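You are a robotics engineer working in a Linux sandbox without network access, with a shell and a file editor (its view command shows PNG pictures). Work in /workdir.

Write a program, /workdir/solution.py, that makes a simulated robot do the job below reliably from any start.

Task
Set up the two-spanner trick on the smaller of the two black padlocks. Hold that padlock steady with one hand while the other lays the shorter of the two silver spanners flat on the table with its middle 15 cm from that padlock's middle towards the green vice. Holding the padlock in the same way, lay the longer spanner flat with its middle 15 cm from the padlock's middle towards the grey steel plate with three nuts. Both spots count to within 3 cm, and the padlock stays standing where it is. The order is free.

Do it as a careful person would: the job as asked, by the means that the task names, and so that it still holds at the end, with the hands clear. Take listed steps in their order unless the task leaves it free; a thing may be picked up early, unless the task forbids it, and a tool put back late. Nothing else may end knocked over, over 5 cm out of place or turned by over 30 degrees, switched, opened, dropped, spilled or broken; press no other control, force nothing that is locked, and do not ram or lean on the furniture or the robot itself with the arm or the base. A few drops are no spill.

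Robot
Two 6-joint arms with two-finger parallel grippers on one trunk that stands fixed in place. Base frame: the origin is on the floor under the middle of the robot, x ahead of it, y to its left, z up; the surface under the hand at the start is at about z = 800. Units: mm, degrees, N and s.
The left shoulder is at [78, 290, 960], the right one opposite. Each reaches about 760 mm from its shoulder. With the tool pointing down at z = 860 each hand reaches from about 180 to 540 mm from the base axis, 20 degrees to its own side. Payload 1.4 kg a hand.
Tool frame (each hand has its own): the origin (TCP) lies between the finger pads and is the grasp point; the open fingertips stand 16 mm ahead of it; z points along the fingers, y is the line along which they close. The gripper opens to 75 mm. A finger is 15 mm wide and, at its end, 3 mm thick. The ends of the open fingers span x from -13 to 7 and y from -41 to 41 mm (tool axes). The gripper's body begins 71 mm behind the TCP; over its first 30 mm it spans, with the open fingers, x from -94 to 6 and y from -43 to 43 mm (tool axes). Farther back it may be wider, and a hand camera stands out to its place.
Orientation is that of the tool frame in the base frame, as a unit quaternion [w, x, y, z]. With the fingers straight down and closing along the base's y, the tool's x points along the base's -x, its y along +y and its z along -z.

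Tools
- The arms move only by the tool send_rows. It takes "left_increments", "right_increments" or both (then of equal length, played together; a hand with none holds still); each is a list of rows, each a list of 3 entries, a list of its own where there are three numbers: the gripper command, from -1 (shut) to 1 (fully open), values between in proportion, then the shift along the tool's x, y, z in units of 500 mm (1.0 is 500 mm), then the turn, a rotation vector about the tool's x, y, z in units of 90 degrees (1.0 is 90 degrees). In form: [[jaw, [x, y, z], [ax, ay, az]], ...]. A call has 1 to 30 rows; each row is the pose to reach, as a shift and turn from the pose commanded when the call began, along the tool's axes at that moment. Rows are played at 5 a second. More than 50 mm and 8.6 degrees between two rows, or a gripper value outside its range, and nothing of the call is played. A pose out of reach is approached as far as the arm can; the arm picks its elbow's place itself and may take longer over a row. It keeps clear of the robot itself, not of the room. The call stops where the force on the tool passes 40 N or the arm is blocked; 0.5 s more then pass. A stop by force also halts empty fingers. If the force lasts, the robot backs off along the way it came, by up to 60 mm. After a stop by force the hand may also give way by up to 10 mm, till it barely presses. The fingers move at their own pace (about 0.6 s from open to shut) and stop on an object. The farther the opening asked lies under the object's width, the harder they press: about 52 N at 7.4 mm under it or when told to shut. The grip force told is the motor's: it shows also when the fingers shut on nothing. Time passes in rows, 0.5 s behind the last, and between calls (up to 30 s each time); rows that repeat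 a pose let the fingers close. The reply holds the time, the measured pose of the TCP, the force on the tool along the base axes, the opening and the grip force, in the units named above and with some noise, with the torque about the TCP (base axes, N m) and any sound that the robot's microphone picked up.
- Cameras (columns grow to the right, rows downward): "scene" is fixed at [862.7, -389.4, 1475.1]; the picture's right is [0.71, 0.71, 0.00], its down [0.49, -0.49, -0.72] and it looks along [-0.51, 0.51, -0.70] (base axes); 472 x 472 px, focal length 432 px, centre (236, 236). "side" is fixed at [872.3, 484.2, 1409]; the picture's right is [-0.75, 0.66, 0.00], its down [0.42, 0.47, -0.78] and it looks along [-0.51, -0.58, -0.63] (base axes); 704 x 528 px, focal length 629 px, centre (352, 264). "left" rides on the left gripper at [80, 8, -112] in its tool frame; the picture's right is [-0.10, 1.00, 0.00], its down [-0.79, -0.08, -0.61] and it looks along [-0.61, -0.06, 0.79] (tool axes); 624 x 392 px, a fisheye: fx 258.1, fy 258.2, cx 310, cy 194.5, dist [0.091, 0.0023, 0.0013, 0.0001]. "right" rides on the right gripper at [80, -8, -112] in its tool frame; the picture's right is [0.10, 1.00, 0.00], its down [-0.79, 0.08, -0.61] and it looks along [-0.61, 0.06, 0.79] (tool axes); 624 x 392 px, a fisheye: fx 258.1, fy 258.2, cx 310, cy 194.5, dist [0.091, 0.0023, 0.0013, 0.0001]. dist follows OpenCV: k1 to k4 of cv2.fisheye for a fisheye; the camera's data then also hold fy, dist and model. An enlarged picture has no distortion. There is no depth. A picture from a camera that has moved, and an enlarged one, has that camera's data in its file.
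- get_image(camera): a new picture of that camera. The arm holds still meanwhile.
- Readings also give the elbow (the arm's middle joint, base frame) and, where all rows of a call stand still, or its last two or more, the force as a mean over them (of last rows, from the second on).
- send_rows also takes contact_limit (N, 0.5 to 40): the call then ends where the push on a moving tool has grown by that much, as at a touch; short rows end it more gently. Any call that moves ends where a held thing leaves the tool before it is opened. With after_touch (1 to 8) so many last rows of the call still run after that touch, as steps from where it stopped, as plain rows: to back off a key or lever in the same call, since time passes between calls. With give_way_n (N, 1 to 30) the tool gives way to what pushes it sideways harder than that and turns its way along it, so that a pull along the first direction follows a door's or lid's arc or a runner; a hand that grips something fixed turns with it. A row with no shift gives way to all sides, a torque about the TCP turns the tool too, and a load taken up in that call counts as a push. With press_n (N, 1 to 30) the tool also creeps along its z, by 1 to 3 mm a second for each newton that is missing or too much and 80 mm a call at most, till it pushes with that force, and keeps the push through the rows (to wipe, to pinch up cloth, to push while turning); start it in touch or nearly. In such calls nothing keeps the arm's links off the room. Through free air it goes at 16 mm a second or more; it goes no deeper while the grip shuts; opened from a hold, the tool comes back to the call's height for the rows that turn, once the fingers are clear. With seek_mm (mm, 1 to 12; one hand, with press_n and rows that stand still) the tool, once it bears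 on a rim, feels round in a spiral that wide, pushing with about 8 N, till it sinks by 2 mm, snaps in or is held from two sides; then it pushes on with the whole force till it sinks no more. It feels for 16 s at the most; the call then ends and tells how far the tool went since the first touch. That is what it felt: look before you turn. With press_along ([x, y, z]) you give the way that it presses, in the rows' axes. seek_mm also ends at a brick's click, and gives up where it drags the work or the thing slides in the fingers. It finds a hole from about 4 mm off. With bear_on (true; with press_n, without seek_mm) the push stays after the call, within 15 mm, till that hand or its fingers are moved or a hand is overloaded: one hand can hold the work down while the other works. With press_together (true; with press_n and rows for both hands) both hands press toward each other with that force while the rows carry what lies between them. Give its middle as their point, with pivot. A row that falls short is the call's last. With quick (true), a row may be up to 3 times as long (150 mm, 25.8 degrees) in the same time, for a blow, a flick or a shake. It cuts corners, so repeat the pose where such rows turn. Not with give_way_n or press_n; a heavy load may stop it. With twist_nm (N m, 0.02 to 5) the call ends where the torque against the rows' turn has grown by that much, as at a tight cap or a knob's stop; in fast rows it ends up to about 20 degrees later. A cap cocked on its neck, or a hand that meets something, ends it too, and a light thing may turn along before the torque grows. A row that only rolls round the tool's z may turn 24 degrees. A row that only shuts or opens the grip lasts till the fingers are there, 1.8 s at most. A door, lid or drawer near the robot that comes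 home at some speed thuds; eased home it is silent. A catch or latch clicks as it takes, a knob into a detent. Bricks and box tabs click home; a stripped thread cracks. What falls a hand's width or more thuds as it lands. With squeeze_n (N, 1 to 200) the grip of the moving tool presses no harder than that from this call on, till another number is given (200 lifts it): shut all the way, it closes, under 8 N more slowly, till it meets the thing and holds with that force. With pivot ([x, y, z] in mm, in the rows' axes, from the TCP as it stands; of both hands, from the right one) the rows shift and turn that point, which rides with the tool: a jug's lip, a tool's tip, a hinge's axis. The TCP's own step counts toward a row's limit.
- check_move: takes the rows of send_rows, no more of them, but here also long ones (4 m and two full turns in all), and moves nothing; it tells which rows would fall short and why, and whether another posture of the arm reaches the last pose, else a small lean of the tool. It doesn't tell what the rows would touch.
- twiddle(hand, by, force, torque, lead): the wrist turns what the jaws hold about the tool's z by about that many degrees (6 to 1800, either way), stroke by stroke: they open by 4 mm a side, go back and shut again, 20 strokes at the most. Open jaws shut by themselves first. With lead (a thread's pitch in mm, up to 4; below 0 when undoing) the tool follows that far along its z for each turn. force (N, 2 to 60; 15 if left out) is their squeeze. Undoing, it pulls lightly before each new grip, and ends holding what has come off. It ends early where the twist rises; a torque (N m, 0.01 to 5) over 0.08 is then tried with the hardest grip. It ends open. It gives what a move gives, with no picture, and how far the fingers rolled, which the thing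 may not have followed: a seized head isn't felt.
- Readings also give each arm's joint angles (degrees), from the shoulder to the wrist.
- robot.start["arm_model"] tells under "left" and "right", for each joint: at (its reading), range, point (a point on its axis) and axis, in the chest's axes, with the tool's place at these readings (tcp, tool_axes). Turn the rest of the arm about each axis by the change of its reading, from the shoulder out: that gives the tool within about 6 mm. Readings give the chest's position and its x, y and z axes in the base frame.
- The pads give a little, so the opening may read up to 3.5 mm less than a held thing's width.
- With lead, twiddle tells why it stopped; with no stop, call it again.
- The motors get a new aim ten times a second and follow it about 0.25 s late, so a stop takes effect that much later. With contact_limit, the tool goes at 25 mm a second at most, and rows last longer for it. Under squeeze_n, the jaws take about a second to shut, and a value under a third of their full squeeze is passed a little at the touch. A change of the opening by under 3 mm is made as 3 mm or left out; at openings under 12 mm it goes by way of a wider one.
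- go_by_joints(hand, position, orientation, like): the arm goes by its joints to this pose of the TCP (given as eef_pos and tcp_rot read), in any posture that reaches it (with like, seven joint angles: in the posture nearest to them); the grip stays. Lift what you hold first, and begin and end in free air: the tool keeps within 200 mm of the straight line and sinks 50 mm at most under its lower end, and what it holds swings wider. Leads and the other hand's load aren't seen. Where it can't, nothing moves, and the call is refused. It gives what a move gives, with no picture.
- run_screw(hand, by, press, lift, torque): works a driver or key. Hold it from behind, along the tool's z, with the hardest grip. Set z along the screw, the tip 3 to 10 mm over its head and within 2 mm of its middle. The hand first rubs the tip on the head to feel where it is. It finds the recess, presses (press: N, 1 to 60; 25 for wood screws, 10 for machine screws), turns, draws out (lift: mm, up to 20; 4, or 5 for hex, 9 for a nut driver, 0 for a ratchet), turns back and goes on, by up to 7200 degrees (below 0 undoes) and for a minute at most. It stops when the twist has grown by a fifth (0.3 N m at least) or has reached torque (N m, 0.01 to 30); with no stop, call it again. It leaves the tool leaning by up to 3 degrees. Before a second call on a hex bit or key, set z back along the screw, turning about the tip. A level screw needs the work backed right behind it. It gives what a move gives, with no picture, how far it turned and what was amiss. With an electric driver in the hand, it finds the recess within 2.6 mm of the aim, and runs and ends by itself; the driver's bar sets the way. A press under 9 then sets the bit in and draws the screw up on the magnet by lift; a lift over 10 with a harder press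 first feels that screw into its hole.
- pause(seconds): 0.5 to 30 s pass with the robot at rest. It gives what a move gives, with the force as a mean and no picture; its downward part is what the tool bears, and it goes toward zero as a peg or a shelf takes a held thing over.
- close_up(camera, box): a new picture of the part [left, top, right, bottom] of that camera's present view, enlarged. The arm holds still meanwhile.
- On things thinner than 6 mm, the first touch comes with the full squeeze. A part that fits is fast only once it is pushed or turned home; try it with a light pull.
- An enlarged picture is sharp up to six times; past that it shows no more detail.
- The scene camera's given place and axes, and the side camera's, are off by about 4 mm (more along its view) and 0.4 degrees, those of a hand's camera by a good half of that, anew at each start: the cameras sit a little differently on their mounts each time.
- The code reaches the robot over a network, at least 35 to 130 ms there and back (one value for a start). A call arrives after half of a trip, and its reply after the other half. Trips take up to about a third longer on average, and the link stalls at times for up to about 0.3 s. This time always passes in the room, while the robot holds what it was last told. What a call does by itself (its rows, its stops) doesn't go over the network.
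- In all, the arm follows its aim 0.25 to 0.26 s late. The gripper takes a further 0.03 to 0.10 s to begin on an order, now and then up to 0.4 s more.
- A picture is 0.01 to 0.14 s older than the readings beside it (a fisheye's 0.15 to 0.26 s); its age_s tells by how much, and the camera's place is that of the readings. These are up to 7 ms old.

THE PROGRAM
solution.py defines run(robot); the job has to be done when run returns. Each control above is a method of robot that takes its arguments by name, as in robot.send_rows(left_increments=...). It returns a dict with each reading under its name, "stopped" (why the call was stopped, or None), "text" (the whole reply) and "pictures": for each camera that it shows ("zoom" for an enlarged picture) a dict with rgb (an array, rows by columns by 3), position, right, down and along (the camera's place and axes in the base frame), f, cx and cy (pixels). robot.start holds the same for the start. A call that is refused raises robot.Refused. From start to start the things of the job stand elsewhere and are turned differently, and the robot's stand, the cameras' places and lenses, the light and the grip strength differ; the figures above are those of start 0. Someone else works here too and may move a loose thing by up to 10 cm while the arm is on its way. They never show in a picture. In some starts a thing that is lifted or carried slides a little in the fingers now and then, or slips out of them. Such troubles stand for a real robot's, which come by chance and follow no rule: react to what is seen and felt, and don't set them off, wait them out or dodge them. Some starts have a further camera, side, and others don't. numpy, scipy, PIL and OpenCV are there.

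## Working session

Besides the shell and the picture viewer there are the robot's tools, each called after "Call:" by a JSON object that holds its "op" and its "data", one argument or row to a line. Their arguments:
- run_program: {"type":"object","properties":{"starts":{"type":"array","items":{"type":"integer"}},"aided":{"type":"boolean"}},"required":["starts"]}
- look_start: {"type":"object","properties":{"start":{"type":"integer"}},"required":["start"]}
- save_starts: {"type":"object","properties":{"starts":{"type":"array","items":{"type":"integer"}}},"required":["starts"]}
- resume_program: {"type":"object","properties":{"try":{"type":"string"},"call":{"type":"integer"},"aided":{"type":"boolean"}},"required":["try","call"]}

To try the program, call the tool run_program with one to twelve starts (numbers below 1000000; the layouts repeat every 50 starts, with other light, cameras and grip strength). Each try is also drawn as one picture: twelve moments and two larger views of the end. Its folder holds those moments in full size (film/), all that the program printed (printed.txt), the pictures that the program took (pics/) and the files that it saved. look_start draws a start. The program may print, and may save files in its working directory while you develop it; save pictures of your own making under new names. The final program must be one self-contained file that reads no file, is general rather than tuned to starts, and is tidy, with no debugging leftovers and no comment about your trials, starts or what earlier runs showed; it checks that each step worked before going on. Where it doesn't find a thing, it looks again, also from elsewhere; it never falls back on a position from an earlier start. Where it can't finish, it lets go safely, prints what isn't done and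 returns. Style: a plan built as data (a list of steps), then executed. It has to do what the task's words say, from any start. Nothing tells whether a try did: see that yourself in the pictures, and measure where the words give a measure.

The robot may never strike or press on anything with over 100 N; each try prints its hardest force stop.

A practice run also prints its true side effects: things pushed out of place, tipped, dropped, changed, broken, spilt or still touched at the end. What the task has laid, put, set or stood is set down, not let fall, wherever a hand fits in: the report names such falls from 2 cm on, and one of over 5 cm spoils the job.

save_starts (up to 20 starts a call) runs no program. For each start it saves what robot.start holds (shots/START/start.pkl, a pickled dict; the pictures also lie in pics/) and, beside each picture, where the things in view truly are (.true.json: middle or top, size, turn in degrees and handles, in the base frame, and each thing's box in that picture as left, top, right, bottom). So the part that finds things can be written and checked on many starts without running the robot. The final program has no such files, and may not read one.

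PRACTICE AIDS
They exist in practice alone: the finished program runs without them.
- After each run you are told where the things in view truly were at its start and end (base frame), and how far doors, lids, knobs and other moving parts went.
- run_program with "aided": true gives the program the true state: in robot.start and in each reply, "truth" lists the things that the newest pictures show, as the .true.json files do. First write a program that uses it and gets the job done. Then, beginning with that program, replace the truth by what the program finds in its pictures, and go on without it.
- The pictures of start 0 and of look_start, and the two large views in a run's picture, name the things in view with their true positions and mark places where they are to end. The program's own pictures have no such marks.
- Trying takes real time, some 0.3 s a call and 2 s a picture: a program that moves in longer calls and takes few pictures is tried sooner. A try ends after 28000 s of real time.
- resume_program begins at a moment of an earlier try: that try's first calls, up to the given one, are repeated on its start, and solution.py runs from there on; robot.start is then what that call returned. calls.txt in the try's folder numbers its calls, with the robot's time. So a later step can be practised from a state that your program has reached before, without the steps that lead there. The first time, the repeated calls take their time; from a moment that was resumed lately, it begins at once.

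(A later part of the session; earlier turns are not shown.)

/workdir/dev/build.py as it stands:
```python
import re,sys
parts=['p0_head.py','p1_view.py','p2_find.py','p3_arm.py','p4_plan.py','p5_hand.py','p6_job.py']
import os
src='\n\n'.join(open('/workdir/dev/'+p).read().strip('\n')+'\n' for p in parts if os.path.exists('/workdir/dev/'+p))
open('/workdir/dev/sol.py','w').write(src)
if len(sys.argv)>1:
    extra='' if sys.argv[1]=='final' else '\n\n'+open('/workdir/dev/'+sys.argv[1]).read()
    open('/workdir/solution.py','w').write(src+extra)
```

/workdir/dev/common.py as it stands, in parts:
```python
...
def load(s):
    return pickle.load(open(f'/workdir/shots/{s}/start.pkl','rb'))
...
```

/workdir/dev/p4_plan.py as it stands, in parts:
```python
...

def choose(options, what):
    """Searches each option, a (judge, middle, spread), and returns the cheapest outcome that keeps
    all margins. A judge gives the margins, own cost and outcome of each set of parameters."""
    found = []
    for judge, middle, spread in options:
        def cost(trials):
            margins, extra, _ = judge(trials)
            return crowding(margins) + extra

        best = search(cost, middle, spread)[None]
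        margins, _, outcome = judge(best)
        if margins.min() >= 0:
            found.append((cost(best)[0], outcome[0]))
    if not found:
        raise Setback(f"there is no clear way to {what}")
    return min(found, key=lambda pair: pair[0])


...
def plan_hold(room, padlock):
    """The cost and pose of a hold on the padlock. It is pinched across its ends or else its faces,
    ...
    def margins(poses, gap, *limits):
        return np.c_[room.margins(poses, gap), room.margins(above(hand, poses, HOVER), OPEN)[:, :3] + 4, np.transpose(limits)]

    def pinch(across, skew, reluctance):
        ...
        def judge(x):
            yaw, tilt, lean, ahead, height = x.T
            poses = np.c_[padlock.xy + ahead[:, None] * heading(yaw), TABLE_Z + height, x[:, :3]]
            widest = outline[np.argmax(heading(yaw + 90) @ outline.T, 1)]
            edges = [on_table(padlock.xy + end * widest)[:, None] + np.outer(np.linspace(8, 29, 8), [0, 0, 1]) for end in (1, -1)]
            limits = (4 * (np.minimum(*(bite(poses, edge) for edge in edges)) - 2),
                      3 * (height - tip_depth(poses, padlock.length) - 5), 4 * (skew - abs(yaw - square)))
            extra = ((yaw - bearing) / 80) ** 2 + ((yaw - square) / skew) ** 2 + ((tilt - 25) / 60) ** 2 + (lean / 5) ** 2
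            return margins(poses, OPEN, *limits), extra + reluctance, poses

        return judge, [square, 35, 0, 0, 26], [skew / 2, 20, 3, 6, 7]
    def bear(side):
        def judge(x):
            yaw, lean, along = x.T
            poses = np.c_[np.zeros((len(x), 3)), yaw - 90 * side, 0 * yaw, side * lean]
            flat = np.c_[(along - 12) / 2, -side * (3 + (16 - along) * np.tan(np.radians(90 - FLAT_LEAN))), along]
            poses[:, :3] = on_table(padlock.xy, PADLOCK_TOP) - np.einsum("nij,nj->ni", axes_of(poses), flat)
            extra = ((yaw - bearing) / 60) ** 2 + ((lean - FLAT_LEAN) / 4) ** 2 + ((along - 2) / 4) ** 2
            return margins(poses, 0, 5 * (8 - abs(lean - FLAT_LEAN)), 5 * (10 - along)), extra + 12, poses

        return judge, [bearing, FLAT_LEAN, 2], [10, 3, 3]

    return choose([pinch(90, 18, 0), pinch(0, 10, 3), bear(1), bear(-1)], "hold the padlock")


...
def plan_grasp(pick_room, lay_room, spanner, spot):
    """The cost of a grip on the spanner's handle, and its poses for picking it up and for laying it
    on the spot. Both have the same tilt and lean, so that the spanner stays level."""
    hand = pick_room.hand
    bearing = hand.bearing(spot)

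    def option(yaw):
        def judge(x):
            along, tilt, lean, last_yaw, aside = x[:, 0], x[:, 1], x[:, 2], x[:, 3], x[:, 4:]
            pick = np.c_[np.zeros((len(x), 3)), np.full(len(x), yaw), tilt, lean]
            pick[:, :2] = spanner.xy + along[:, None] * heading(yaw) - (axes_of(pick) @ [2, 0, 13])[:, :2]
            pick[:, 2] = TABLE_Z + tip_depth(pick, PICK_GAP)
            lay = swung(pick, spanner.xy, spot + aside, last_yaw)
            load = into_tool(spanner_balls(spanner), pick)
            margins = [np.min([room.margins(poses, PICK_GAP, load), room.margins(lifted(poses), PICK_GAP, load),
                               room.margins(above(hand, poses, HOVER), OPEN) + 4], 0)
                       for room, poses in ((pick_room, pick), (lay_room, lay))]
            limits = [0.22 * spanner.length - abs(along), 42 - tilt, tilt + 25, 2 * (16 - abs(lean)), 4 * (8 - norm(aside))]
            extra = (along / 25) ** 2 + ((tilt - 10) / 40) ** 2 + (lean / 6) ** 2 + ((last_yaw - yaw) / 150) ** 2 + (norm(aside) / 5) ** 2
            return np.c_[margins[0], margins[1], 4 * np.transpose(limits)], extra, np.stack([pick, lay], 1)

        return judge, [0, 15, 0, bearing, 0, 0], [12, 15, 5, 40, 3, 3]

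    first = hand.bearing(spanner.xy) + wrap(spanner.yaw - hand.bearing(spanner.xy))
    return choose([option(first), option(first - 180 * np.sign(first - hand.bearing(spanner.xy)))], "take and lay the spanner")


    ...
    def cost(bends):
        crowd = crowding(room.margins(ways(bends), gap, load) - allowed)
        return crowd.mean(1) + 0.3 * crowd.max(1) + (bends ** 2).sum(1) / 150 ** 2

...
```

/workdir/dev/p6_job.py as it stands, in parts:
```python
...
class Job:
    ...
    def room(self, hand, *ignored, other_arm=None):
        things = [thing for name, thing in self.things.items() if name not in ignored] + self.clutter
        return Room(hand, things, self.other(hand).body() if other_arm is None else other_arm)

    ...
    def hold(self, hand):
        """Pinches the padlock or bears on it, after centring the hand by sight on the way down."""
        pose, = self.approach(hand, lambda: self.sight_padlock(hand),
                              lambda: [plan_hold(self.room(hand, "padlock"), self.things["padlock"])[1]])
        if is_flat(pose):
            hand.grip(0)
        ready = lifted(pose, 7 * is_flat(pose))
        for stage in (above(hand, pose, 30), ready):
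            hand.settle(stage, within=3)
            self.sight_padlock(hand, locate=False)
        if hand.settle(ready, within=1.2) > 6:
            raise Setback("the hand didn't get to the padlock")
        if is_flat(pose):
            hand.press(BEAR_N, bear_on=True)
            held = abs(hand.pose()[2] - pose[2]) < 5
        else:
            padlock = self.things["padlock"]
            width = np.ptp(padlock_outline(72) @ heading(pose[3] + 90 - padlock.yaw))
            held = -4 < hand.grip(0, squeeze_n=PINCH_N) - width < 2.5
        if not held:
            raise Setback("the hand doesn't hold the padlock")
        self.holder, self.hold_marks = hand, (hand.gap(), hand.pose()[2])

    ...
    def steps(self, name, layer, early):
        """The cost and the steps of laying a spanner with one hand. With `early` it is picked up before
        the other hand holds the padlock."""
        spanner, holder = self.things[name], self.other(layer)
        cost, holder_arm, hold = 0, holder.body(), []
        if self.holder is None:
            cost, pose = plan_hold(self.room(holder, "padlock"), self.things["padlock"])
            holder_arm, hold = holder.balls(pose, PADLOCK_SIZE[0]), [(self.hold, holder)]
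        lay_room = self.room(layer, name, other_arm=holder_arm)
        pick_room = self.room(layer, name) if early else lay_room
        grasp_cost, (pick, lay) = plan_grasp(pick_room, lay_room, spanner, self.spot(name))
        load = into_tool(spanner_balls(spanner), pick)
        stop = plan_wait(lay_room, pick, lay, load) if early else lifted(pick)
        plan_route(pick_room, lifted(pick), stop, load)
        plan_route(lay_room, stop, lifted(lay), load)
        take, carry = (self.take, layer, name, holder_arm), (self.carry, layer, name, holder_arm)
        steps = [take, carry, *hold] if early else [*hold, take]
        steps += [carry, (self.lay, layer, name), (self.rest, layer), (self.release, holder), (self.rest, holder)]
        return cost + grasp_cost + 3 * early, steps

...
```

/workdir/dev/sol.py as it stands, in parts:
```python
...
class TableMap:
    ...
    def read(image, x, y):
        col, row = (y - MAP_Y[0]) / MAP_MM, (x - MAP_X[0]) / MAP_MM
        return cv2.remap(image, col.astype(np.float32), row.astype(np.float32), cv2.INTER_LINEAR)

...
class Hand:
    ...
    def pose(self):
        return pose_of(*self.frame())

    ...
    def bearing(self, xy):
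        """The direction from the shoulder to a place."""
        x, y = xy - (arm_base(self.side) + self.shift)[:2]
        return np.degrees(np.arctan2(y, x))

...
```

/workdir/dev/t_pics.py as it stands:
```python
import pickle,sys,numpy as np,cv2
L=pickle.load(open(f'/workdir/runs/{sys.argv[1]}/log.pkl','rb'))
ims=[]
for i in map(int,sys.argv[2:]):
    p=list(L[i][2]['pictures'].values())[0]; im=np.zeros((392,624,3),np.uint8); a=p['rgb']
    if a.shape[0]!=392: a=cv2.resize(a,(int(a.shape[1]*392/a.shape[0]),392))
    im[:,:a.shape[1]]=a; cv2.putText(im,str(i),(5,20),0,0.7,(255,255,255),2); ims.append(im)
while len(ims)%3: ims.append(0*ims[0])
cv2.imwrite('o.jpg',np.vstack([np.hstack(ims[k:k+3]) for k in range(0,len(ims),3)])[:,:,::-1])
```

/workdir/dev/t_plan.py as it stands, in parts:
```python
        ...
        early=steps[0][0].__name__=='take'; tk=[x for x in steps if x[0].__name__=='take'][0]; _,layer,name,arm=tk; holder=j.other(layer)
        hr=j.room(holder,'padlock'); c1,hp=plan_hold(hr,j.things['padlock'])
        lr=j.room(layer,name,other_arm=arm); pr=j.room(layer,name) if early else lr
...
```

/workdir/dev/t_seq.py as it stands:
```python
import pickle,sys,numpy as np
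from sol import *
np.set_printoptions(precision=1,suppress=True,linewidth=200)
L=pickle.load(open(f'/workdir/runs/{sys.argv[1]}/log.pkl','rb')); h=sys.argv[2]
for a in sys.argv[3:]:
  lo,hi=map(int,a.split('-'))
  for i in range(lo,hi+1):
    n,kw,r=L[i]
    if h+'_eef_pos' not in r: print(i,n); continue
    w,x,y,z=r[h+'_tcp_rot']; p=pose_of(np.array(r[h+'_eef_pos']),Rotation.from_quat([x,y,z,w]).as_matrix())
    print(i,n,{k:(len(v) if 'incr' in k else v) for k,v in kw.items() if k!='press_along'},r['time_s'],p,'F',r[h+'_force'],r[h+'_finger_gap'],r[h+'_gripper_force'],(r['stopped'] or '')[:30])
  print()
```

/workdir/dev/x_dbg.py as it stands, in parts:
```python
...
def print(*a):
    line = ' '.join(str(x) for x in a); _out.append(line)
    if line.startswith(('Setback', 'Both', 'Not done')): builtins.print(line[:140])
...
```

```bash
cd /workdir/dev; python3 - <<'E'
def sub(path,old,new,count=1):
    s=open(path).read(); assert old in s,(path,old); open(path,'w').write(s.replace(old,new,count))
sub('p4_plan.py','''def choose(options, what):
    """Searches each option, a (judge, middle, spread), and returns the cheapest outcome that keeps
    all margins. A judge gives the margins, own cost and outcome of each set of parameters."""''','''def choose(hand, options, what):
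    """Searches each option, a (judge, middle, spread), and returns the cheapest poses that keep all
    margins, with their cost. A judge gives the margins, own cost and poses of each set of parameters."""''')
sub('p4_plan.py','''        margins, _, outcome = judge(best)
        if margins.min() >= 0:
            found.append((cost(best)[0], outcome[0]))''','''        margins, _, (poses,) = judge(best)
        if margins.min() >= 0:
            found.append((cost(best)[0] + abs(poses[0, 3] - hand.pose()[3]) / 200, poses))''')
sub('p4_plan.py','extra + reluctance, poses\n','extra + reluctance, poses[:, None]\n')
sub('p4_plan.py','extra + 12, poses\n','extra + 12, poses[:, None]\n')
sub('p4_plan.py','return choose([pinch','return choose(hand, [pinch')
sub('p4_plan.py','''    return choose([option(first), option(first - 180 * np.sign(first - hand.bearing(spanner.xy)))], "take and lay the spanner")''','''    second = first - np.copysign(180, first - hand.bearing(spanner.xy))
    return choose(hand, [option(first), option(second)], "take and lay the spanner")''')
sub('p6_job.py','''lambda: [plan_hold(self.room(hand, "padlock"), self.things["padlock"])[1]])''','''lambda: plan_hold(self.room(hand, "padlock"), self.things["padlock"])[1])''')
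sub('p6_job.py','cost, pose = plan_hold','cost, (pose,) = plan_hold')
sub('t_plan.py','c1,hp=plan_hold','c1,(hp,)=plan_hold')
E
python3 build.py x_dbg.py; python3 t_plan.py 7 12 | cut -c1-150
```

```text
7 s l   hold 0.0 [32.  0. 25.  0.] [63. 46. 85.] | grasp 1.6 off 17 [-90.  38.  -0.] -37 [99. 84. 99. 46.] [16. 77. 49. 46.] [14. 73. 51. 46.] 10s
7 l r   hold 12.2 [ 65.  45.  -0. -72.] [37. 23. 44.] | grasp 0.6 off 4 [-90.  20.  -0.] -42 [99. 77. 55. 46.] [27. 66. 59. 24.] [23. 60. 33. 20.] 10s
12 s l   hold 0.0 [32.  0. 25. -0.] [91. 46. 86.] | grasp 2.2 off 23 [-90.  39.  -0.] -41 [99. 51. 99. 46.] [12. 69. 55. 46.] [10. 64. 62. 46.] 10s
12 l r E hold 12.6 [ 65.  52.  -0. -72.] [12. 25. 43.] | grasp 1.2 off 3 [90. 15. -1.] 34 [99. 56. 99. 46.] [26. 55. 51.  7.] [23. 49. 99.  7.] 13s
```

Call:
{"op": "run_program", "data": {
  "starts": [57,62]
}}

```text
start 57: the program ran to its end; ended at 450 s after 224 calls; force stops 0; side effects: none; picture: runs/012_start57/film.png
truly, at the start (base frame, mm): small padlock middle [576.0, -208.0, 816.0], turned -90.0 degrees; seventeen millimetre spanner middle [345.0, 8.0, 803.0], turned -90.0 degrees; wooden table top top [725.0, -150.0, 800.0], turned -90.0 degrees; nineteen millimetre spanner middle [467.0, -414.0, 804.0], turned -90.0 degrees; small padlock shackle middle [576.0, -207.0, 844.0], slid to 0.1 (shut 0.0, open 8.0); large lock nut middle [620.0, -505.0, 813.0], turned -90.0 degrees
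truly, at the end (base frame, mm): small padlock middle [576.0, -208.0, 816.0], turned -90.0 degrees; seventeen millimetre spanner middle [590.0, -57.0, 803.0], turned -36.0 degrees; wooden table top top [725.0, -150.0, 800.0], turned -90.0 degrees; nineteen millimetre spanner middle [594.0, -356.0, 804.0], turned -42.0 degrees; small padlock shackle middle [576.0, -207.0, 844.0], slid to 0.1 (shut 0.0, open 8.0); large lock nut middle [620.0, -505.0, 813.0], turned -90.0 degrees
truly, parts that move: small padlock shackle slides from 0 (shut) to 8 (open) mm: 0.1 at the start, 0.1 to 0.1 on the way, 0.1 at the end; blue padlock shackle slides from 0 (shut) to 9 (open) mm: 0.1 at the start, 0.1 to 0.1 on the way, 0.1 at the end; big padlock shackle slides from 0 (shut) to 11 (open) mm: 0.1 at the start, 0.1 to 0.1 on the way, 0.1 at the end
Setback: the short spanner isn't where it was
Setback: the short spanner isn't where it was
Setback: the short spanner isn't where it was
Setback: the short spanner isn't where it was
Setback: the short spanner isn't where it was
Setback: the spanner slipped out of the left hand
Both spanners lie on their spots.

start 62: the program ran to its end; ended at 386 s after 220 calls; force stops 0; side effects: none; picture: runs/012_start62/film.png
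truly, at the start (base frame, mm): small padlock middle [553.0, -273.0, 816.0], turned -90.0 degrees; seventeen millimetre spanner middle [424.0, 204.0, 803.0], turned -90.0 degrees; wooden table top top [675.0, -150.0, 800.0], turned -90.0 degrees; nineteen millimetre spanner middle [436.0, -283.0, 804.0], turned -90.0 degrees; small padlock shackle middle [553.0, -272.0, 844.0], slid to 0.1 (shut 0.0, open 8.0); large lock nut middle [570.0, -505.0, 813.0], turned -90.0 degrees
truly, at the end (base frame, mm): small padlock middle [550.0, -274.0, 816.0], turned -87.0 degrees; seventeen millimetre spanner middle [568.0, -133.0, 803.0], turned -40.0 degrees; wooden table top top [675.0, -150.0, 800.0], turned -90.0 degrees; nineteen millimetre spanner middle [558.0, -419.0, 804.0], turned -145.0 degrees; small padlock shackle middle [550.0, -273.0, 844.0], slid to 0.1 (shut 0.0, open 8.0); blue padlock shackle middle [632.0, 229.0, 809.0], slid to 0.1 (shut 0.0, open 9.0); large lock nut middle [570.0, -505.0, 813.0], turned -90.0 degrees; blue padlock middle [662.0, 242.0, 809.0], turned -65.0 degrees; blue padlock key middle [681.0, 250.0, 809.0], turned -65.0 degrees
truly, parts that move: small padlock shackle slides from 0 (shut) to 8 (open) mm: 0.1 at the start, 0.1 to 0.1 on the way, 0.1 at the end; blue padlock shackle slides from 0 (shut) to 9 (open) mm: 0.1 at the start, 0.1 to 0.1 on the way, 0.1 at the end; big padlock shackle slides from 0 (shut) to 11 (open) mm: 0.1 at the start, 0.1 to 0.1 on the way, 0.1 at the end
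Setback: the short spanner isn't where it was
Setback: the hand doesn't hold the padlock
Setback: the hand doesn't hold the padlock
Both spanners lie on their spots.
```

```bash
cd /workdir/dev; grep -v -e settle ../runs/012_start57/dbg.txt | cut -c1-170 | head -64; echo; grep -v -e settle ../runs/012_start62/dbg.txt | cut -c1-170 | tail -52
```

```text
[12s #6]    look left True 0.89 [ 0.6 -1.7 -2.5] [ 1.5 -9.4 -2.7] at [ 288.1  300.8 1015.8   -0.     5.3    0.8]
[14s #8]    look right True 0.92 [ 0.2 -4.   2.8] [ 0.8 -7.3 -1.4] at [ 289.5 -300.  1009.6    0.5    5.1   -0.3]
[33s #15]    look left True 0.93 [ 1.3 -1.5 -2.3] [-0.5 -9.5 -1.1] at [ 388.6  299.2 1061.6    5.1   24.9    0.6]
[35s #17]    look right True 0.94 [-0.7 -3.7  2.6] [-1.7 -6.9  3.1] at [ 388.7 -300.  1064.8   -5.4   25.    -1. ]
[53s #22] survey {'vice': '(660,576 y0 200x200 m0.92)', 'plate': '(620,-596 y-90 244x75 m0.99)', 'short spanner': '(349,1 y89 176x35 m0.94)', 'long spanner': '(470,-420 y
[53s #22] plan ['hold:r', 'take:l', 'carry:l', 'lay:l', 'rest:l', 'release:r', 'rest:r']
[66s #26]    look right True 0.92 [-0.4 -3.5  2.4] [ 0.  -7.8  4. ] at [ 557.7 -218.7  905.7   -0.7   24.8    0.4]
[66s #26]     sight padlock 1.1 (577,-215 y-90 38x15 m0.94) [ 0.  -7.8  4. ]
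[66s #26]   approach right [[573.8, -215.0, 832.7, 0.7, 24.7, -0.0]]
[70s #29]    look right False 0.00 [-0.4 -3.5  2.4] [ 0.  -7.8  4. ] at [ 564.8 -216.7  863.6   -0.    24.9    0.1]
[70s #29]     sight padlock 0.7 (577,-215 y-90 38x15 m0.94) [ 0.5 -7.9  4.3]
[74s #32]    look right False 0.00 [-0.4 -3.5  2.4] [ 0.5 -7.9  4.3] at [ 573.2 -215.8  832.6    0.9   24.9   -0.2]
[74s #32]     sight padlock 1.0 (577,-215 y-90 38x15 m0.94) [ 1.3 -7.9  3.7]
[79s #34] hold right [ 571.4 -215.5  826.9    1.    23.9   -0.3] gap 37.8 9.2
[88s #38]    look left True 0.92 [ 0.1 -3.1 -1.5] [  4.7 -12.3  -0.9] at [337.5  30.5 885.4 -90.6  38.7   1.2]
Setback: the short spanner isn't where it was
[88s #38] release left [337.5  30.5 885.4 -90.6  38.7   1.2] gap 74.9 0.0
[90s #40]    look left True 0.92 [ 0.1 -3.1 -1.6] [  4.7 -12.2  -1. ] at [337.6  30.6 885.4 -90.7  38.8   1.3]
[101s #45]    look left True 0.90 [ 0.4 -1.6 -2.6] [  2.1 -10.5  -2. ] at [ 287.5  302.  1008.1   -0.5    3.4   -0.4]
[101s #46]   find again (349,-0 y89 176x35 m0.94)
[101s #46] plan ['take:l', 'carry:l', 'lay:l', 'rest:l', 'release:r', 'rest:r']
[117s #50]    look left True 0.93 [ 0.2 -3.1 -1.4] [  4.9 -12.   -1.1] at [338.   30.1 887.9 -90.3  38.    1.5]
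Setback: the short spanner isn't where it was
[117s #50] release left [338.   30.1 887.9 -90.3  38.    1.5] gap 74.9 0.1
[118s #52]    look left True 0.92 [ 0.1 -3.1 -1.5] [  5.  -11.8  -1.1] at [338.1  30.3 887.9 -90.3  38.1   1.5]
[130s #57]    look left True 0.90 [ 0.3 -1.6 -2.7] [  1.9 -10.4  -2.7] at [ 287.7  301.2 1006.8   -0.8    3.2    0.3]
[130s #58]   find again (349,0 y89 176x35 m0.94)
[130s #58] plan ['take:l', 'carry:l', 'lay:l', 'rest:l', 'release:r', 'rest:r']
[144s #62]    look left True 0.92 [ 0.1 -3.  -1.4] [  5.1 -11.8  -1.1] at [337.7  30.3 888.  -90.2  37.9   1.4]
[144s #62]     sight short spanner 1.4 (349,-0 y89 176x35 m0.50) spot [592.9 -65.8]
[144s #62]   approach left [[349.4, 18.1, 817.0, -90.7, 38.2, -0.2], [578.0, -54.3, 817.0, -37.0, 38.2, -0.2]]
[150s #66]    look left True 0.76 [-0.1 -3.  -1.9] [  4.5 -12.5  -0.8] at [343.5  21.8 842.4 -91.2  38.6  -0. ]
Setback: the short spanner isn't where it was
[154s #68] release left [327.7  37.2 913.1 -91.2  38.6  -0.1] gap 36.0 0.0
[155s #70]    look left True 0.90 [ 0.1 -3.1 -1.7] [  4.2 -12.7  -1.4] at [327.6  37.3 912.6 -90.9  38.4  -0.1]
[166s #75]    look left True 0.88 [ 0.4 -1.6 -2.7] [  2.  -10.3  -2.5] at [ 288.7  302.7 1010.3   -1.     3.7   -0. ]
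[166s #76]   find again (410,-12 y88 176x35 m0.90)
[166s #76] plan ['take:l', 'carry:l', 'lay:l', 'rest:l', 'release:r', 'rest:r']
[182s #80]    look left True 0.91 [ 0.2 -3.  -1.5] [  4.9 -10.6  -1.1] at [396.9  17.5 886.9 -90.8  38.    0.9]
[182s #80]     sight short spanner 1.3 (411,-12 y89 176x35 m0.63) spot [592.9 -65.8]
[182s #80]   approach left [[411.9, 6.0, 817.0, -91.4, 38.3, -0.2], [578.4, -54.0, 817.0, -38.9, 38.3, -0.2]]
[186s #83]    look left True 0.89 [ 0.1 -3.  -1.8] [  4.4 -12.1  -1. ] at [403.6   9.4 840.9 -91.8  37.8  -0.9]
Setback: the short spanner isn't where it was
[189s #84] release left [389.3  22.2 903.5 -92.1  37.7  -1.2] gap 36.0 0.1
[190s #86]    look left True 0.90 [ 0.2 -3.  -1.8] [  3.3 -12.9  -1.9] at [388.2  21.4 902.7 -92.1  37.6  -1.2]
[202s #91]    look left True 0.88 [ 0.4 -1.7 -2.3] [ 1.8 -9.1 -2.6] at [ 288.2  304.6 1008.8   -0.4    3.6    0.1]
[202s #92]   find again (410,-12 y88 176x35 m0.91)
[202s #92] plan ['take:l', 'carry:l', 'lay:l', 'rest:l', 'release:r', 'rest:r']
[217s #96]    look left True 0.91 [ 0.2 -3.  -1.5] [  4.9 -10.8  -1. ] at [399.3  17.2 888.4 -91.4  37.7   1.7]
[217s #96]     sight short spanner 1.4 (411,-13 y89 176x35 m0.57) spot [592.9 -65.8]
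[217s #96]   approach left [[411.8, 5.8, 817.0, -91.5, 38.1, 0.3], [578.0, -54.7, 817.0, -37.0, 38.1, 0.3]]
[223s #100]    look left True 0.90 [ 0.  -3.  -1.8] [  4.4 -11.8  -0.5] at [405.3   9.1 842.8 -91.9  38.6   0.3]
Setback: the short spanner isn't where it was
[227s #102] release left [388.8  22.5 913.  -92.2  38.5  -0. ] gap 36.0 0.0
[228s #104]    look left True 0.90 [ 0.1 -3.  -1.8] [  3.5 -12.4  -1.8] at [387.9  21.9 911.8 -92.2  38.4  -0.1]
[239s #109]    look left True 0.90 [ 0.4 -1.7 -2.5] [ 1.8 -9.7 -2.3] at [ 288.4  303.2 1010.1   -0.7    3.8    0.1]
[239s #110]   find again (410,-12 y88 176x35 m0.92)
[239s #110] plan ['take:l', 'carry:l', 'lay:l', 'rest:l', 'release:r', 'rest:r']
[254s #114]    look left True 0.90 [ 0.1 -3.  -1.5] [  5.  -10.6  -0.8] at [397.7  17.4 888.2 -91.   38.2   1.1]
[254s #114]     sight short spanner 1.5 (411,-12 y89 176x35 m0.64) spot [592.9 -65.8]
[254s #114]   approach left [[411.9, 5.9, 817.0, -91.4, 38.3, -0.2], [578.4, -54.0, 817.0, -38.9, 38.3, -0.2]]
[259s #117]    look left True 0.89 [ 0.1 -3.  -1.6] [  4.7 -11.6  -0.7] at [405.7   8.2 845.3 -91.6  38.5   0.1]
[259s #117]     sight short spanner 3.0 (411,-14 y88 176x35 m0.51) spot [592.9 -65.8]
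[268s #123] take left [409.5   5.1 827.1 -91.4  37.4  -0.6] gap 13.0 51.5

[190s #107]    look left False 0.00 [ 1.8  1.6 -0.1] [ -0.8  -8.1 -10.6] at [ 543.9 -290.7  872.9   51.6   -1.3  -72.8]
[190s #107]     sight padlock 2.2 (548,-285 y-87 38x15 m0.97) [ -1.9  -9.7 -11.7]
Setback: the hand doesn't hold the padlock
[206s #119] release right [ 503.1 -409.8  895.    34.6   14.5   -2. ] gap 37.8 0.0
[206s #119] release right [ 503.1 -409.8  895.    34.6   14.5   -2. ] gap 37.8 0.0
[213s #123] release left [ 535.6 -276.6  929.6   52.1   -1.3  -74.2] gap 0.0 41.1
[213s #123] release left [ 535.6 -276.6  929.6   52.1   -1.3  -74.2] gap 0.0 41.1
[221s #127]    look left True 0.87 [-0.6  1.3  0.3] [-10.2  -4.2   4.1] at [ 282.8  307.1 1028.8    0.4    5.4   -2.6]
[223s #129]    look right True 0.90 [-0.6  2.6 -0.8] [-10.8 -14.9   4.2] at [ 283.8 -294.4 1016.    -0.1    5.6   -0.1]
[237s #132] survey {'vice': '(641,649 y0 200x200 m0.80)', 'plate': '(567,-609 y-90 250x76 m0.98)', 'short spanner': '(565,-140 y-41 179x36 m0.90)', 'long spanner': '(516,
[237s #132] plan ['hold:l', 'take:r', 'carry:r', 'lay:r', 'rest:r', 'release:l', 'rest:l']
[249s #136]    look left True 0.75 [ 1.9  1.6 -0.1] [  0.6  -8.6 -10.1] at [ 544.  -276.6  923.3   48.3    5.7  -72.5]
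[249s #136]     sight padlock 3.2 (548,-285 y-88 38x15 m0.95) [  0.6  -8.6 -10.1]
[249s #136]   approach left [[545.3, -288.9, 864.8, 50.7, -0.0, -72.2]]
[256s #140]    look left False 0.00 [ 1.9  1.6 -0.1] [  0.6  -8.6 -10.1] at [ 538.7 -281.5  892.9   50.     1.1  -71.7]
[256s #140]     sight padlock 2.3 (548,-285 y-88 38x15 m0.95) [ -1.5  -9.5 -10.5]
[259s #144]    look left False 0.00 [ 1.9  1.6 -0.1] [ -1.5  -9.5 -10.5] at [ 546.  -288.6  871.7   51.5   -0.8  -72.6]
[259s #144]     sight padlock 1.7 (548,-285 y-88 38x15 m0.95) [ -1.6 -10.8 -11.7]
Setback: the hand doesn't hold the padlock
[270s #152] release left [ 534.9 -274.9  945.    51.1   -0.3  -73.5] gap 0.0 46.1
[270s #152] release left [ 534.9 -274.9  945.    51.1   -0.3  -73.5] gap 0.0 46.1
[277s #154] release right [ 283.3 -294.6 1015.4   -0.1    5.5   -0.1] gap 74.7 0.1
[277s #154] release right [ 283.3 -294.6 1015.4   -0.1    5.5   -0.1] gap 74.7 0.1
[278s #156]    look left True 0.84 [-0.6  1.4  0.2] [-9.8 -4.6  4.6] at [ 279.4  307.1 1027.4    0.5    4.8   -2.7]
[280s #158]    look right True 0.90 [-0.6  2.6 -0.8] [-10.6 -14.6   4.4] at [ 283.5 -294.3 1015.5   -0.1    5.5   -0. ]
[291s #161] survey {'vice': '(641,649 y0 200x200 m0.80)', 'plate': '(567,-609 y-90 250x76 m0.98)', 'short spanner': '(565,-140 y-41 179x36 m0.90)', 'long spanner': '(516,
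[291s #161] plan ['hold:l', 'take:r', 'carry:r', 'lay:r', 'rest:r', 'release:l', 'rest:l']
[304s #165]    look left True 0.73 [ 1.9  1.8 -0.1] [ 0.4 -8.  -9.7] at [ 544.6 -275.9  917.4   47.8    6.4  -71.7]
[304s #165]     sight padlock 3.1 (548,-285 y-87 38x15 m0.95) [ 0.4 -8.  -9.7]
[304s #165]   approach left [[545.3, -288.7, 864.8, 50.7, -0.0, -72.3]]
[312s #170]    look left False 0.00 [ 1.9  1.8 -0.1] [ 0.4 -8.  -9.7] at [ 538.2 -283.5  895.1   50.8    0.   -72.2]
[312s #170]     sight padlock 2.6 (548,-285 y-87 38x15 m0.95) [ -1.4  -9.8 -10.3]
[315s #173]    look left False 0.00 [ 1.9  1.8 -0.1] [ -1.4  -9.8 -10.3] at [ 543.4 -288.   870.3   51.2   -0.5  -72.4]
[315s #173]     sight padlock 1.2 (548,-285 y-87 38x15 m0.95) [ -2.  -10.3 -11.1]
[324s #181] hold left [ 547.2 -290.1  868.    51.4   -0.7  -73. ] gap 0.0 45.4
[330s #185]    look right True 0.78 [ 0.6  3.  -0.8] [ -6.7 -13.5  -1. ] at [ 500.3 -406.4  883.2   33.8   15.4    0.3]
[330s #185]     sight long spanner 2.6 (518,-411 y34 207x41 m0.95) spot [ 557.  -434.7]
[330s #185]   approach right [[518.5, -409.9, 817.4, 33.7, 12.7, -0.7], [557.5, -433.7, 817.4, 34.6, 12.7, -0.7]]
[334s #188]    look right True 0.73 [ 0.6  3.1 -0.9] [ -6.8 -15.   -0.9] at [ 508.2 -409.2  842.2   33.5   12.5    0.4]
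[334s #188]     sight long spanner 0.4 (518,-410 y34 207x41 m0.94) spot [ 557.  -434.7]
[345s #197] take right [ 519.5 -410.4  830.8   34.    12.7   -1. ] gap 14.9 60.4
[347s #198] carry right [ 557.4 -432.2  842.2   34.2   13.6   -1.3] gap 14.9 60.2
[348s #200]    look right True 0.72 [ 0.7  3.  -0.7] [ -6.2 -12.6  -2.6] at [ 558.1 -429.9  840.5   34.4   13.7   -1.2]
[356s #205] release right [ 542.1 -429.8  887.7   34.7   13.    -1.2] gap 37.8 0.1
[357s #207]    look right True 0.76 [ 0.7  3.  -0.7] [ -7.  -13.   -2.6] at [ 541.3 -430.2  887.8   34.7   13.1   -1.2]
[357s #207]     sight long spanner 3.3 (559,-434 y34 207x41 m0.98) spot [ 557.  -434.7]
[357s #207] lay right [ 541.3 -430.2  887.8   34.7   13.1   -1.2] gap 37.8 0.1
[365s #211] release left [ 536.2 -276.5  929.2   52.5   -1.7  -74.2] gap 0.0 45.8
[373s #215]    look left True 0.86 [-0.6  1.3  0.5] [-10.3  -3.1   4.4] at [ 281.2  308.2 1027.2    0.6    5.5   -2.5]
[375s #217]    look right True 0.90 [-0.5  2.7 -0.9] [-10.6 -14.3   4.7] at [ 284.9 -300.7 1018.8   -0.2    5.7   -1.3]
[386s #220] survey {'vice': '(641,649 y0 200x200 m0.80)', 'plate': '(567,-609 y-90 250x76 m0.98)', 'short spanner': '(565,-140 y-41 179x36 m0.90)', 'long spanner': '(557,
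Both spanners lie on their spots.
```

```bash
cd /workdir/dev; python3 t_pics.py 012_start57 38 83 117; cp o.jpg o2.jpg; python3 t_pics.py 012_start62 165 170 173; python3 - <<'E'
import cv2,numpy as np
cv2.imwrite('o.jpg',np.vstack([cv2.imread('o2.jpg'),cv2.imread('o.jpg')]))
E
python3 t_seq.py 012_start62 left 105-114 142-152 171-182 208-211 | cut -c1-170;  grep -e "hold left" -e "approach left" ../runs/012_start57/dbg.txt | tail -2
```

```text
105 send_rows {'left_increments': 3} 188.5 [ 545.  -282.3  882.7   53.2   -2.7  -75.1] F [-12.2, 13.2, 3.6] 0.0 41.4 
106 pause {'seconds': 0.5} 189.6 [ 544.7 -282.6  883.5   53.3   -3.   -75.2] F [-6.4, 6.3, 2.4] 0.0 41.2 
107 get_image
108 send_rows {'left_increments': 3} 191.3 [ 547.1 -280.2  881.8   52.3   -1.7  -74.8] F [-10.7, 11.4, 4.2] 0.0 41.3 
109 send_rows {'left_increments': 2} 192.3 [ 547.4 -279.6  881.    52.2   -1.4  -74.7] F [2.0, -2.6, -0.2] 0.0 40.9 
110 send_rows {'left_increments': 2} 193.2 [ 546.9 -279.   878.2   52.2   -1.4  -74.3] F [4.0, -5.1, -1.1] 0.0 41.2 
111 send_rows {'left_increments': 2} 194.2 [ 546.9 -278.5  877.4   51.9   -1.2  -74. ] F [4.7, -6.3, -2.7] 0.0 40.8 
112 send_rows {'left_increments': 2} 195.1 [ 546.8 -277.8  877.9   51.7   -0.7  -74. ] F [0.0, -1.0, -1.4] 0.0 41.3 
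113 send_rows {'left_increments': 2} 196.1 [ 547.3 -278.5  880.7   52.    -1.1  -74.4] F [-1.4, 0.9, -1.5] 0.0 40.9 
114 send_rows {'left_increments': 2} 197.0 [ 548.2 -279.2  885.1   52.3   -1.4  -75.1] F [-2.3, 1.6, -1.8] 0.0 41.2 

142 send_rows {'left_increments': 2} 258.2 [ 547.5 -279.2  882.3   53.3   -2.6  -75.1] F [-0.6, -0.5, 1.3] 0.0 46.0 
143 pause {'seconds': 0.5} 259.3 [ 547.5 -279.1  882.2   53.3   -2.6  -75.1] F [-0.5, -0.1, 0.6] 0.0 46.0 
144 get_image
145 send_rows {'left_increments': 2} 260.9 [ 546.2 -277.7  875.3   52.4   -1.8  -74.1] F [-0.3, 0.1, 0.0] 0.0 45.9 
146 send_rows {'left_increments': 2} 261.8 [ 546.4 -277.6  875.8   52.4   -1.8  -74.1] F [-3.5, 2.2, 0.0] 0.0 46.2 
147 send_rows {'left_increments': 2} 262.8 [ 546.2 -278.1  876.3   51.5   -0.8  -74. ] F [3.3, -4.2, -2.1] 0.0 45.8 
148 send_rows {'left_increments': 2} 263.7 [ 546.9 -278.1  881.1   51.8   -1.1  -74.3] F [4.4, -4.3, -2.7] 0.0 46.0 
149 send_rows {'left_increments': 2} 264.7 [ 547.3 -278.4  882.9   51.9   -0.9  -74.5] F [4.7, -5.2, -3.2] 0.0 46.2 
150 send_rows {'left_increments': 7, 'press_n': 5, 'bear_on': True} 266.7 [ 549.1 -280.6  885.8   52.5   -1.6  -75.9] F [0.2, -0.8, 0.0] 0.0 45.9 
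151 send_rows {'left_increments': 8} 268.9 [ 536.6 -265.7  939.1   53.    -2.2  -75.6] F [7.5, -8.8, -2.1] 0.0 45.8 
152 send_rows {'left_increments': 3} 270.0 [ 536.5 -264.1  956.7   53.    -2.2  -76. ] F [5.3, -6.4, -1.3] 0.0 46.1 

171 send_rows {'left_increments': 4} 313.5 [ 544.8 -278.2  880.6   52.6   -1.9  -74.9] F [-6.9, 6.3, 1.9] 0.0 44.8 
172 pause {'seconds': 0.5} 314.6 [ 544.8 -278.2  880.6   52.6   -1.9  -74.9] F [-5.1, 6.2, 2.8] 0.0 45.1 
173 get_image
174 send_rows {'left_increments': 2} 316.1 [ 547.7 -279.6  884.3   53.3   -2.6  -75.3] F [-6.3, 6.4, 1.0] 0.0 45.4 
175 send_rows {'left_increments': 2} 317.1 [ 547.1 -279.   881.1   51.7   -1.1  -74.8] F [-8.4, 9.7, 2.3] 0.0 45.4 
176 send_rows {'left_increments': 2} 318.0 [ 547.1 -279.   881.4   52.1   -1.3  -75. ] F [0.4, -0.7, -0.5] 0.0 45.0 
177 send_rows {'left_increments': 2} 319.0 [ 547.4 -278.1  879.8   51.4   -0.7  -74.4] F [-0.6, 0.8, -0.7] 0.0 45.1 
178 send_rows {'left_increments': 2} 319.9 [ 546.2 -277.6  876.4   51.3   -0.5  -74.2] F [8.8, -10.7, -4.1] 0.0 44.7 
179 send_rows {'left_increments': 2} 320.9 [ 547.  -277.6  877.9   52.    -1.2  -74.2] F [10.1, -11.0, -3.2] 0.0 45.2 
180 send_rows {'left_increments': 2} 321.8 [ 547.2 -277.8  878.8   51.9   -1.   -74.3] F [3.2, -5.5, -2.1] 0.0 45.6 
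181 send_rows {'left_increments': 7, 'press_n': 5, 'bear_on': True} 323.8 [ 549.2 -279.8  879.1   53.    -2.2  -75.6] F [-6.9, 6.1, 3.5] 0.0 45.4 
182 send_rows {'right_increments': 11} 327.9 [ 551.8 -282.7  874.1   54.1   -3.2  -77. ] F [-6.5, 7.2, 3.2] 0.0 44.5 

208 send_rows {'right_increments': 12} 360.7 [ 552.5 -282.4  874.1   54.9   -4.1  -77.3] F [0.5, -1.1, 1.4] 0.0 44.8 
209 send_rows {'right_increments': 2} 361.7 [ 552.5 -282.4  874.1   54.9   -4.1  -77.3] F [-0.3, 0.8, 1.3] 0.0 44.9 
210 send_rows {'left_increments': 8} 363.8 [ 538.7 -267.   919.2   53.1   -2.4  -75.5] F [5.9, -6.3, -1.6] 0.0 45.1 
211 send_rows {'left_increments': 4} 365.2 [ 538.2 -266.2  940.3   54.3   -3.5  -76.7] F [4.3, -5.0, -1.2] 0.0 45.8 

[376s #177]   approach left [[575.4, -218.1, 864.8, 45.7, -0.0, -72.0]]
[388s #186] hold left [ 577.3 -220.4  859.9   45.8   -0.1  -73.2] gap 0.0 39.4
```

View /workdir/dev/o.jpg

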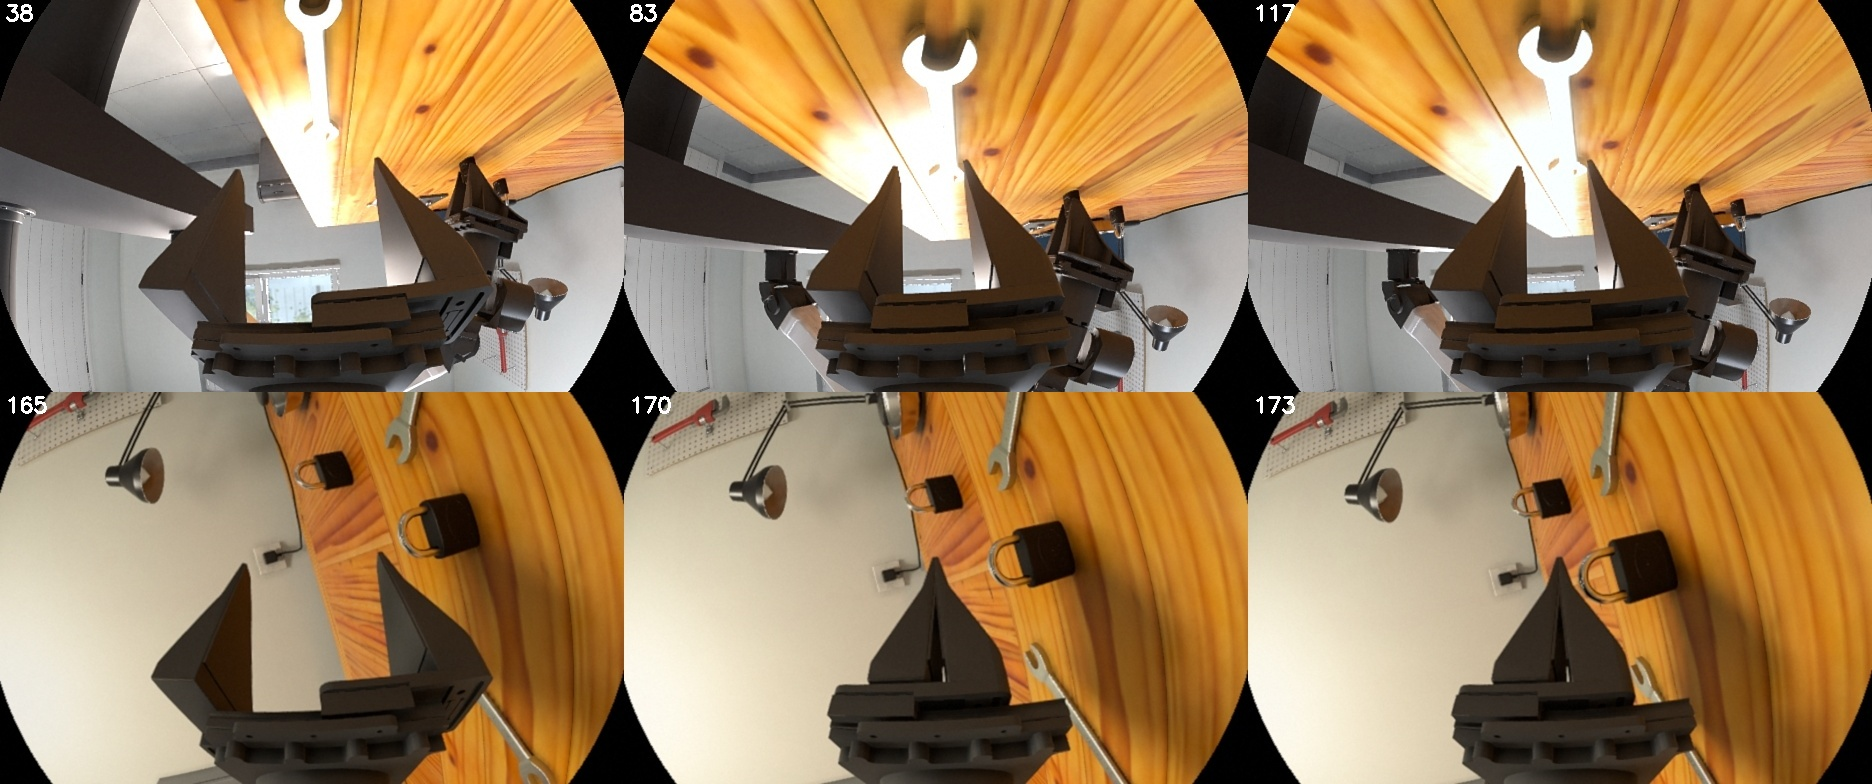

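```bash
cd /workdir/dev; grep -v -e settle -e look ../runs/012_start62/dbg.txt | cut -c1-150 | head -22; python3 - <<'E'
import pickle
L=pickle.load(open('/workdir/runs/012_start62/log.pkl','rb'))
for i,(n,kw,r) in enumerate(L):
    if 'press_n' in kw: print(i,[l for l in r['text'].split('\n') if not l.startswith(('left_','right_','chest','time'))], [k for k in r if not k.startswith(('left_','right_','chest','time'))])
E
python3 t_seq.py 012_start57 left 181-188 | cut -c1-170;  python3 t_seq.py 012_start57 right 30-36 | cut -c1-170; cat t_find.py
```

```text
[11s #9] survey {'vice': '(641,649 y0 200x200 m0.80)', 'plate': '(567,-609 y-90 250x76 m0.98)', 'short spanner': '(421,201 y89 182x36 m0.93)', 'long s
[11s #9] plan ['hold:r', 'take:l', 'carry:l', 'lay:l', 'rest:l', 'release:r', 'rest:r']
[33s #13]     sight padlock 3.9 (549,-285 y87 39x15 m0.93) [ -6.6 -12.7  -3.6]
[33s #13]   approach right [[545.3, -285.3, 832.2, -2.6, 24.9, 0.0]]
[37s #16]     sight padlock 0.3 (549,-285 y87 39x15 m0.93) [ -6.4 -12.5  -3.5]
[41s #20]     sight padlock 2.0 (549,-285 y87 39x15 m0.93) [ -4.7 -13.2  -4.5]
[49s #25] hold right [ 544.9 -284.8  832.3   -2.6   24.9   -0. ] gap 37.8 9.6
[57s #29]     sight short spanner 0.5 (421,201 y89 182x36 m0.94) spot [ 563.7 -136.1]
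[57s #29]   approach left [[421.2, 223.5, 816.9, -91.1, 39.6, 0.5], [546.4, -120.3, 816.9, -42.3, 39.6, 0.5]]
Setback: the short spanner isn't where it was
[65s #34] release left [389.4 229.5 901.2 -90.8  39.7  -1.1] gap 36.0 0.1
[66s #37]   find again (448,129 y-88 182x36 m0.93)
[66s #37] plan ['take:l', 'carry:l', 'lay:l', 'rest:l', 'release:r', 'rest:r']
[77s #41]     sight short spanner 0.5 (448,130 y-88 182x36 m0.93) spot [ 563.7 -136.1]
[77s #41]   approach left [[446.8, 152.8, 816.8, -87.8, 39.9, -0.1], [545.5, -120.7, 816.8, -40.1, 39.9, -0.1]]
[81s #44]     sight short spanner 1.1 (448,129 y-88 182x36 m0.88) spot [ 563.7 -136.1]
[89s #50] take left [443.9 151.7 827.7 -87.9  39.6  -0.5] gap 12.7 60.4
[96s #54] carry left [ 545.8 -122.1  832.5  -40.    39.8   -0.1] gap 12.7 60.1
[108s #64] release left [ 534.3 -112.2  883.9  -40.1   42.3   -0.3] gap 35.6 0.0
[109s #66]     sight short spanner 6.8 (565,-142 y-41 182x36 m0.89) spot [ 563.7 -136.1]
[109s #66] lay left [ 532.8 -113.8  884.5  -40.3   42.3   -0.3] gap 35.6 0.0
[119s #70] release right [ 522.1 -285.1  899.8   -2.4   24.4   -0.1] gap 60.8 0.1
46 ["left joints allow a turn about the tool's z of: [40.0, -200.0]"] ['stopped', 'text', "left joints allow a turn about the tool's z of", 'pictures']
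62 ["left joints allow a turn about the tool's z of: [120.0, -120.0]"] ['stopped', 'text', "left joints allow a turn about the tool's z of", 'pictures']
90 ["right joints allow a turn about the tool's z of: [210.0, -30.0]"] ['stopped', 'text', "right joints allow a turn about the tool's z of", 'pictures']
115 ["left joints allow a turn about the tool's z of: [70.0, -20.0]"] ['stopped', 'text', "left joints allow a turn about the tool's z of", 'pictures']
116 ["right joints allow a turn about the tool's z of: [170.0, -70.0]"] ['stopped', 'text', "right joints allow a turn about the tool's z of", 'pictures']
150 ["left joints allow a turn about the tool's z of: [70.0, -20.0]"] ['stopped', 'text', "left joints allow a turn about the tool's z of", 'pictures']
181 ["left joints allow a turn about the tool's z of: [70.0, -20.0]"] ['stopped', 'text', "left joints allow a turn about the tool's z of", 'pictures']
190 ["right joints allow a turn about the tool's z of: [170.0, -70.0]"] ['stopped', 'text', "right joints allow a turn about the tool's z of", 'pictures']
202 ["right joints allow a turn about the tool's z of: [170.0, -70.0]"] ['stopped', 'text', "right joints allow a turn about the tool's z of", 'pictures']
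181 get_image
182 send_rows {'left_increments': 3} 383.7 [ 576.7 -208.9  873.6   54.5   -8.9  -71.3] F [-6.3, 4.6, 2.4] 0.0 39.3 
183 pause {'seconds': 0.5} 384.8 [ 576.7 -208.9  873.7   54.9   -9.2  -71.3] F [-5.9, 4.6, 1.4] 0.0 39.2 
184 get_image
185 send_rows {'left_increments': 2} 386.4 [ 578.  -208.4  874.7   55.3   -9.6  -71.5] F [-5.8, 3.3, 2.3] 0.0 39.2 
186 send_rows {'left_increments': 7, 'press_n': 5, 'bear_on': True} 388.3 [ 579.4 -210.   862.3   55.9  -10.2  -72.5] F [-9.2, 6.9, 4.1] 0.0 39.4 
187 send_rows {'right_increments': 19} 394.6 [ 582.2 -212.2  861.5   57.2  -11.8  -74.9] F [-5.1, 4.6, 4.5] 0.0 39.2 
188 send_rows {'right_increments': 2} 395.6 [ 582.2 -212.2  861.5   57.2  -11.8  -74.9] F [-5.8, 4.6, 3.6] 0.0 40.0 

30 send_rows {'right_increments': 4} 72.5 [ 572.7 -207.9  828.3   -1.5   21.4    0.2] F [-0.1, 0.5, 1.3] 74.9 0.1 
31 pause {'seconds': 0.5} 73.6 [ 572.7 -207.9  828.3   -1.5   21.4    0.2] F [0.6, -0.8, 2.2] 74.9 0.0 
32 get_image
33 send_rows {'right_increments': 2} 75.3 [ 572.6 -207.7  828.1   -1.5   21.4    0.2] F [0.8, -0.6, 1.6] 74.9 0.1 
34 send_rows {'right_increments': 4, 'squeeze_n': 12} 79.3 [ 570.1 -207.6  823.2   -1.4   20.4    0.1] F [-1.9, -0.3, -0.6] 37.8 9.2 
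35 send_rows {'left_increments': 20} 86.0 [ 570.2 -207.6  823.2   -1.4   20.4    0.1] F [-2.1, -0.1, -0.5] 37.8 9.3 
36 send_rows {'left_increments': 2} 87.0 [ 570.2 -207.5  823.2   -1.4   20.4    0.1] F [-2.8, -0.4, 0.7] 37.8 9.1 

from common import load,truth
from sol import *
import time,sys
np.set_printoptions(precision=1,suppress=True,linewidth=170)
bad=0;stat={'s':[],'l':[],'p':[],'b':[]}
for s in range(50):
    d=load(s);T=truth(s); tb=np.array(T['wooden table top']['top'][:2])
    for c in ('scene','side'):
        v=View(d['pictures'][c]); t=time.time(); S=find_spanners(v); t1=time.time()-t; P=find_padlocks(v); t2=time.time()-t-t1
        ref={'s':T['seventeen millimetre spanner']['centre'][:2],'l':T['nineteen millimetre spanner']['centre'][:2],'p':T['small padlock']['centre'][:2],'b':tb+[38,-235]}
        got=set()
        for f in S+P:
            k=min('sl' if f.length>100 else 'pb',key=lambda k:norm(f.xy-ref[k]))
            if norm(f.xy-ref[k])>35: print(s,c,'FALSE',f); continue
            got.add(k); stat[k].append([*(f.xy-ref[k]),wrap(f.yaw-90),f.length,f.match])
        if not got>={'s','l','p'}: print(s,c,'missing',{'s','l','p'}-got)
print(t1,t2)
for k,a in stat.items():
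    a=np.array(a); print(k,len(a),'mean',a.mean(0),'sd',a.std(0),'min',a.min(0).round(2).tolist(),'max',a.max(0))
```

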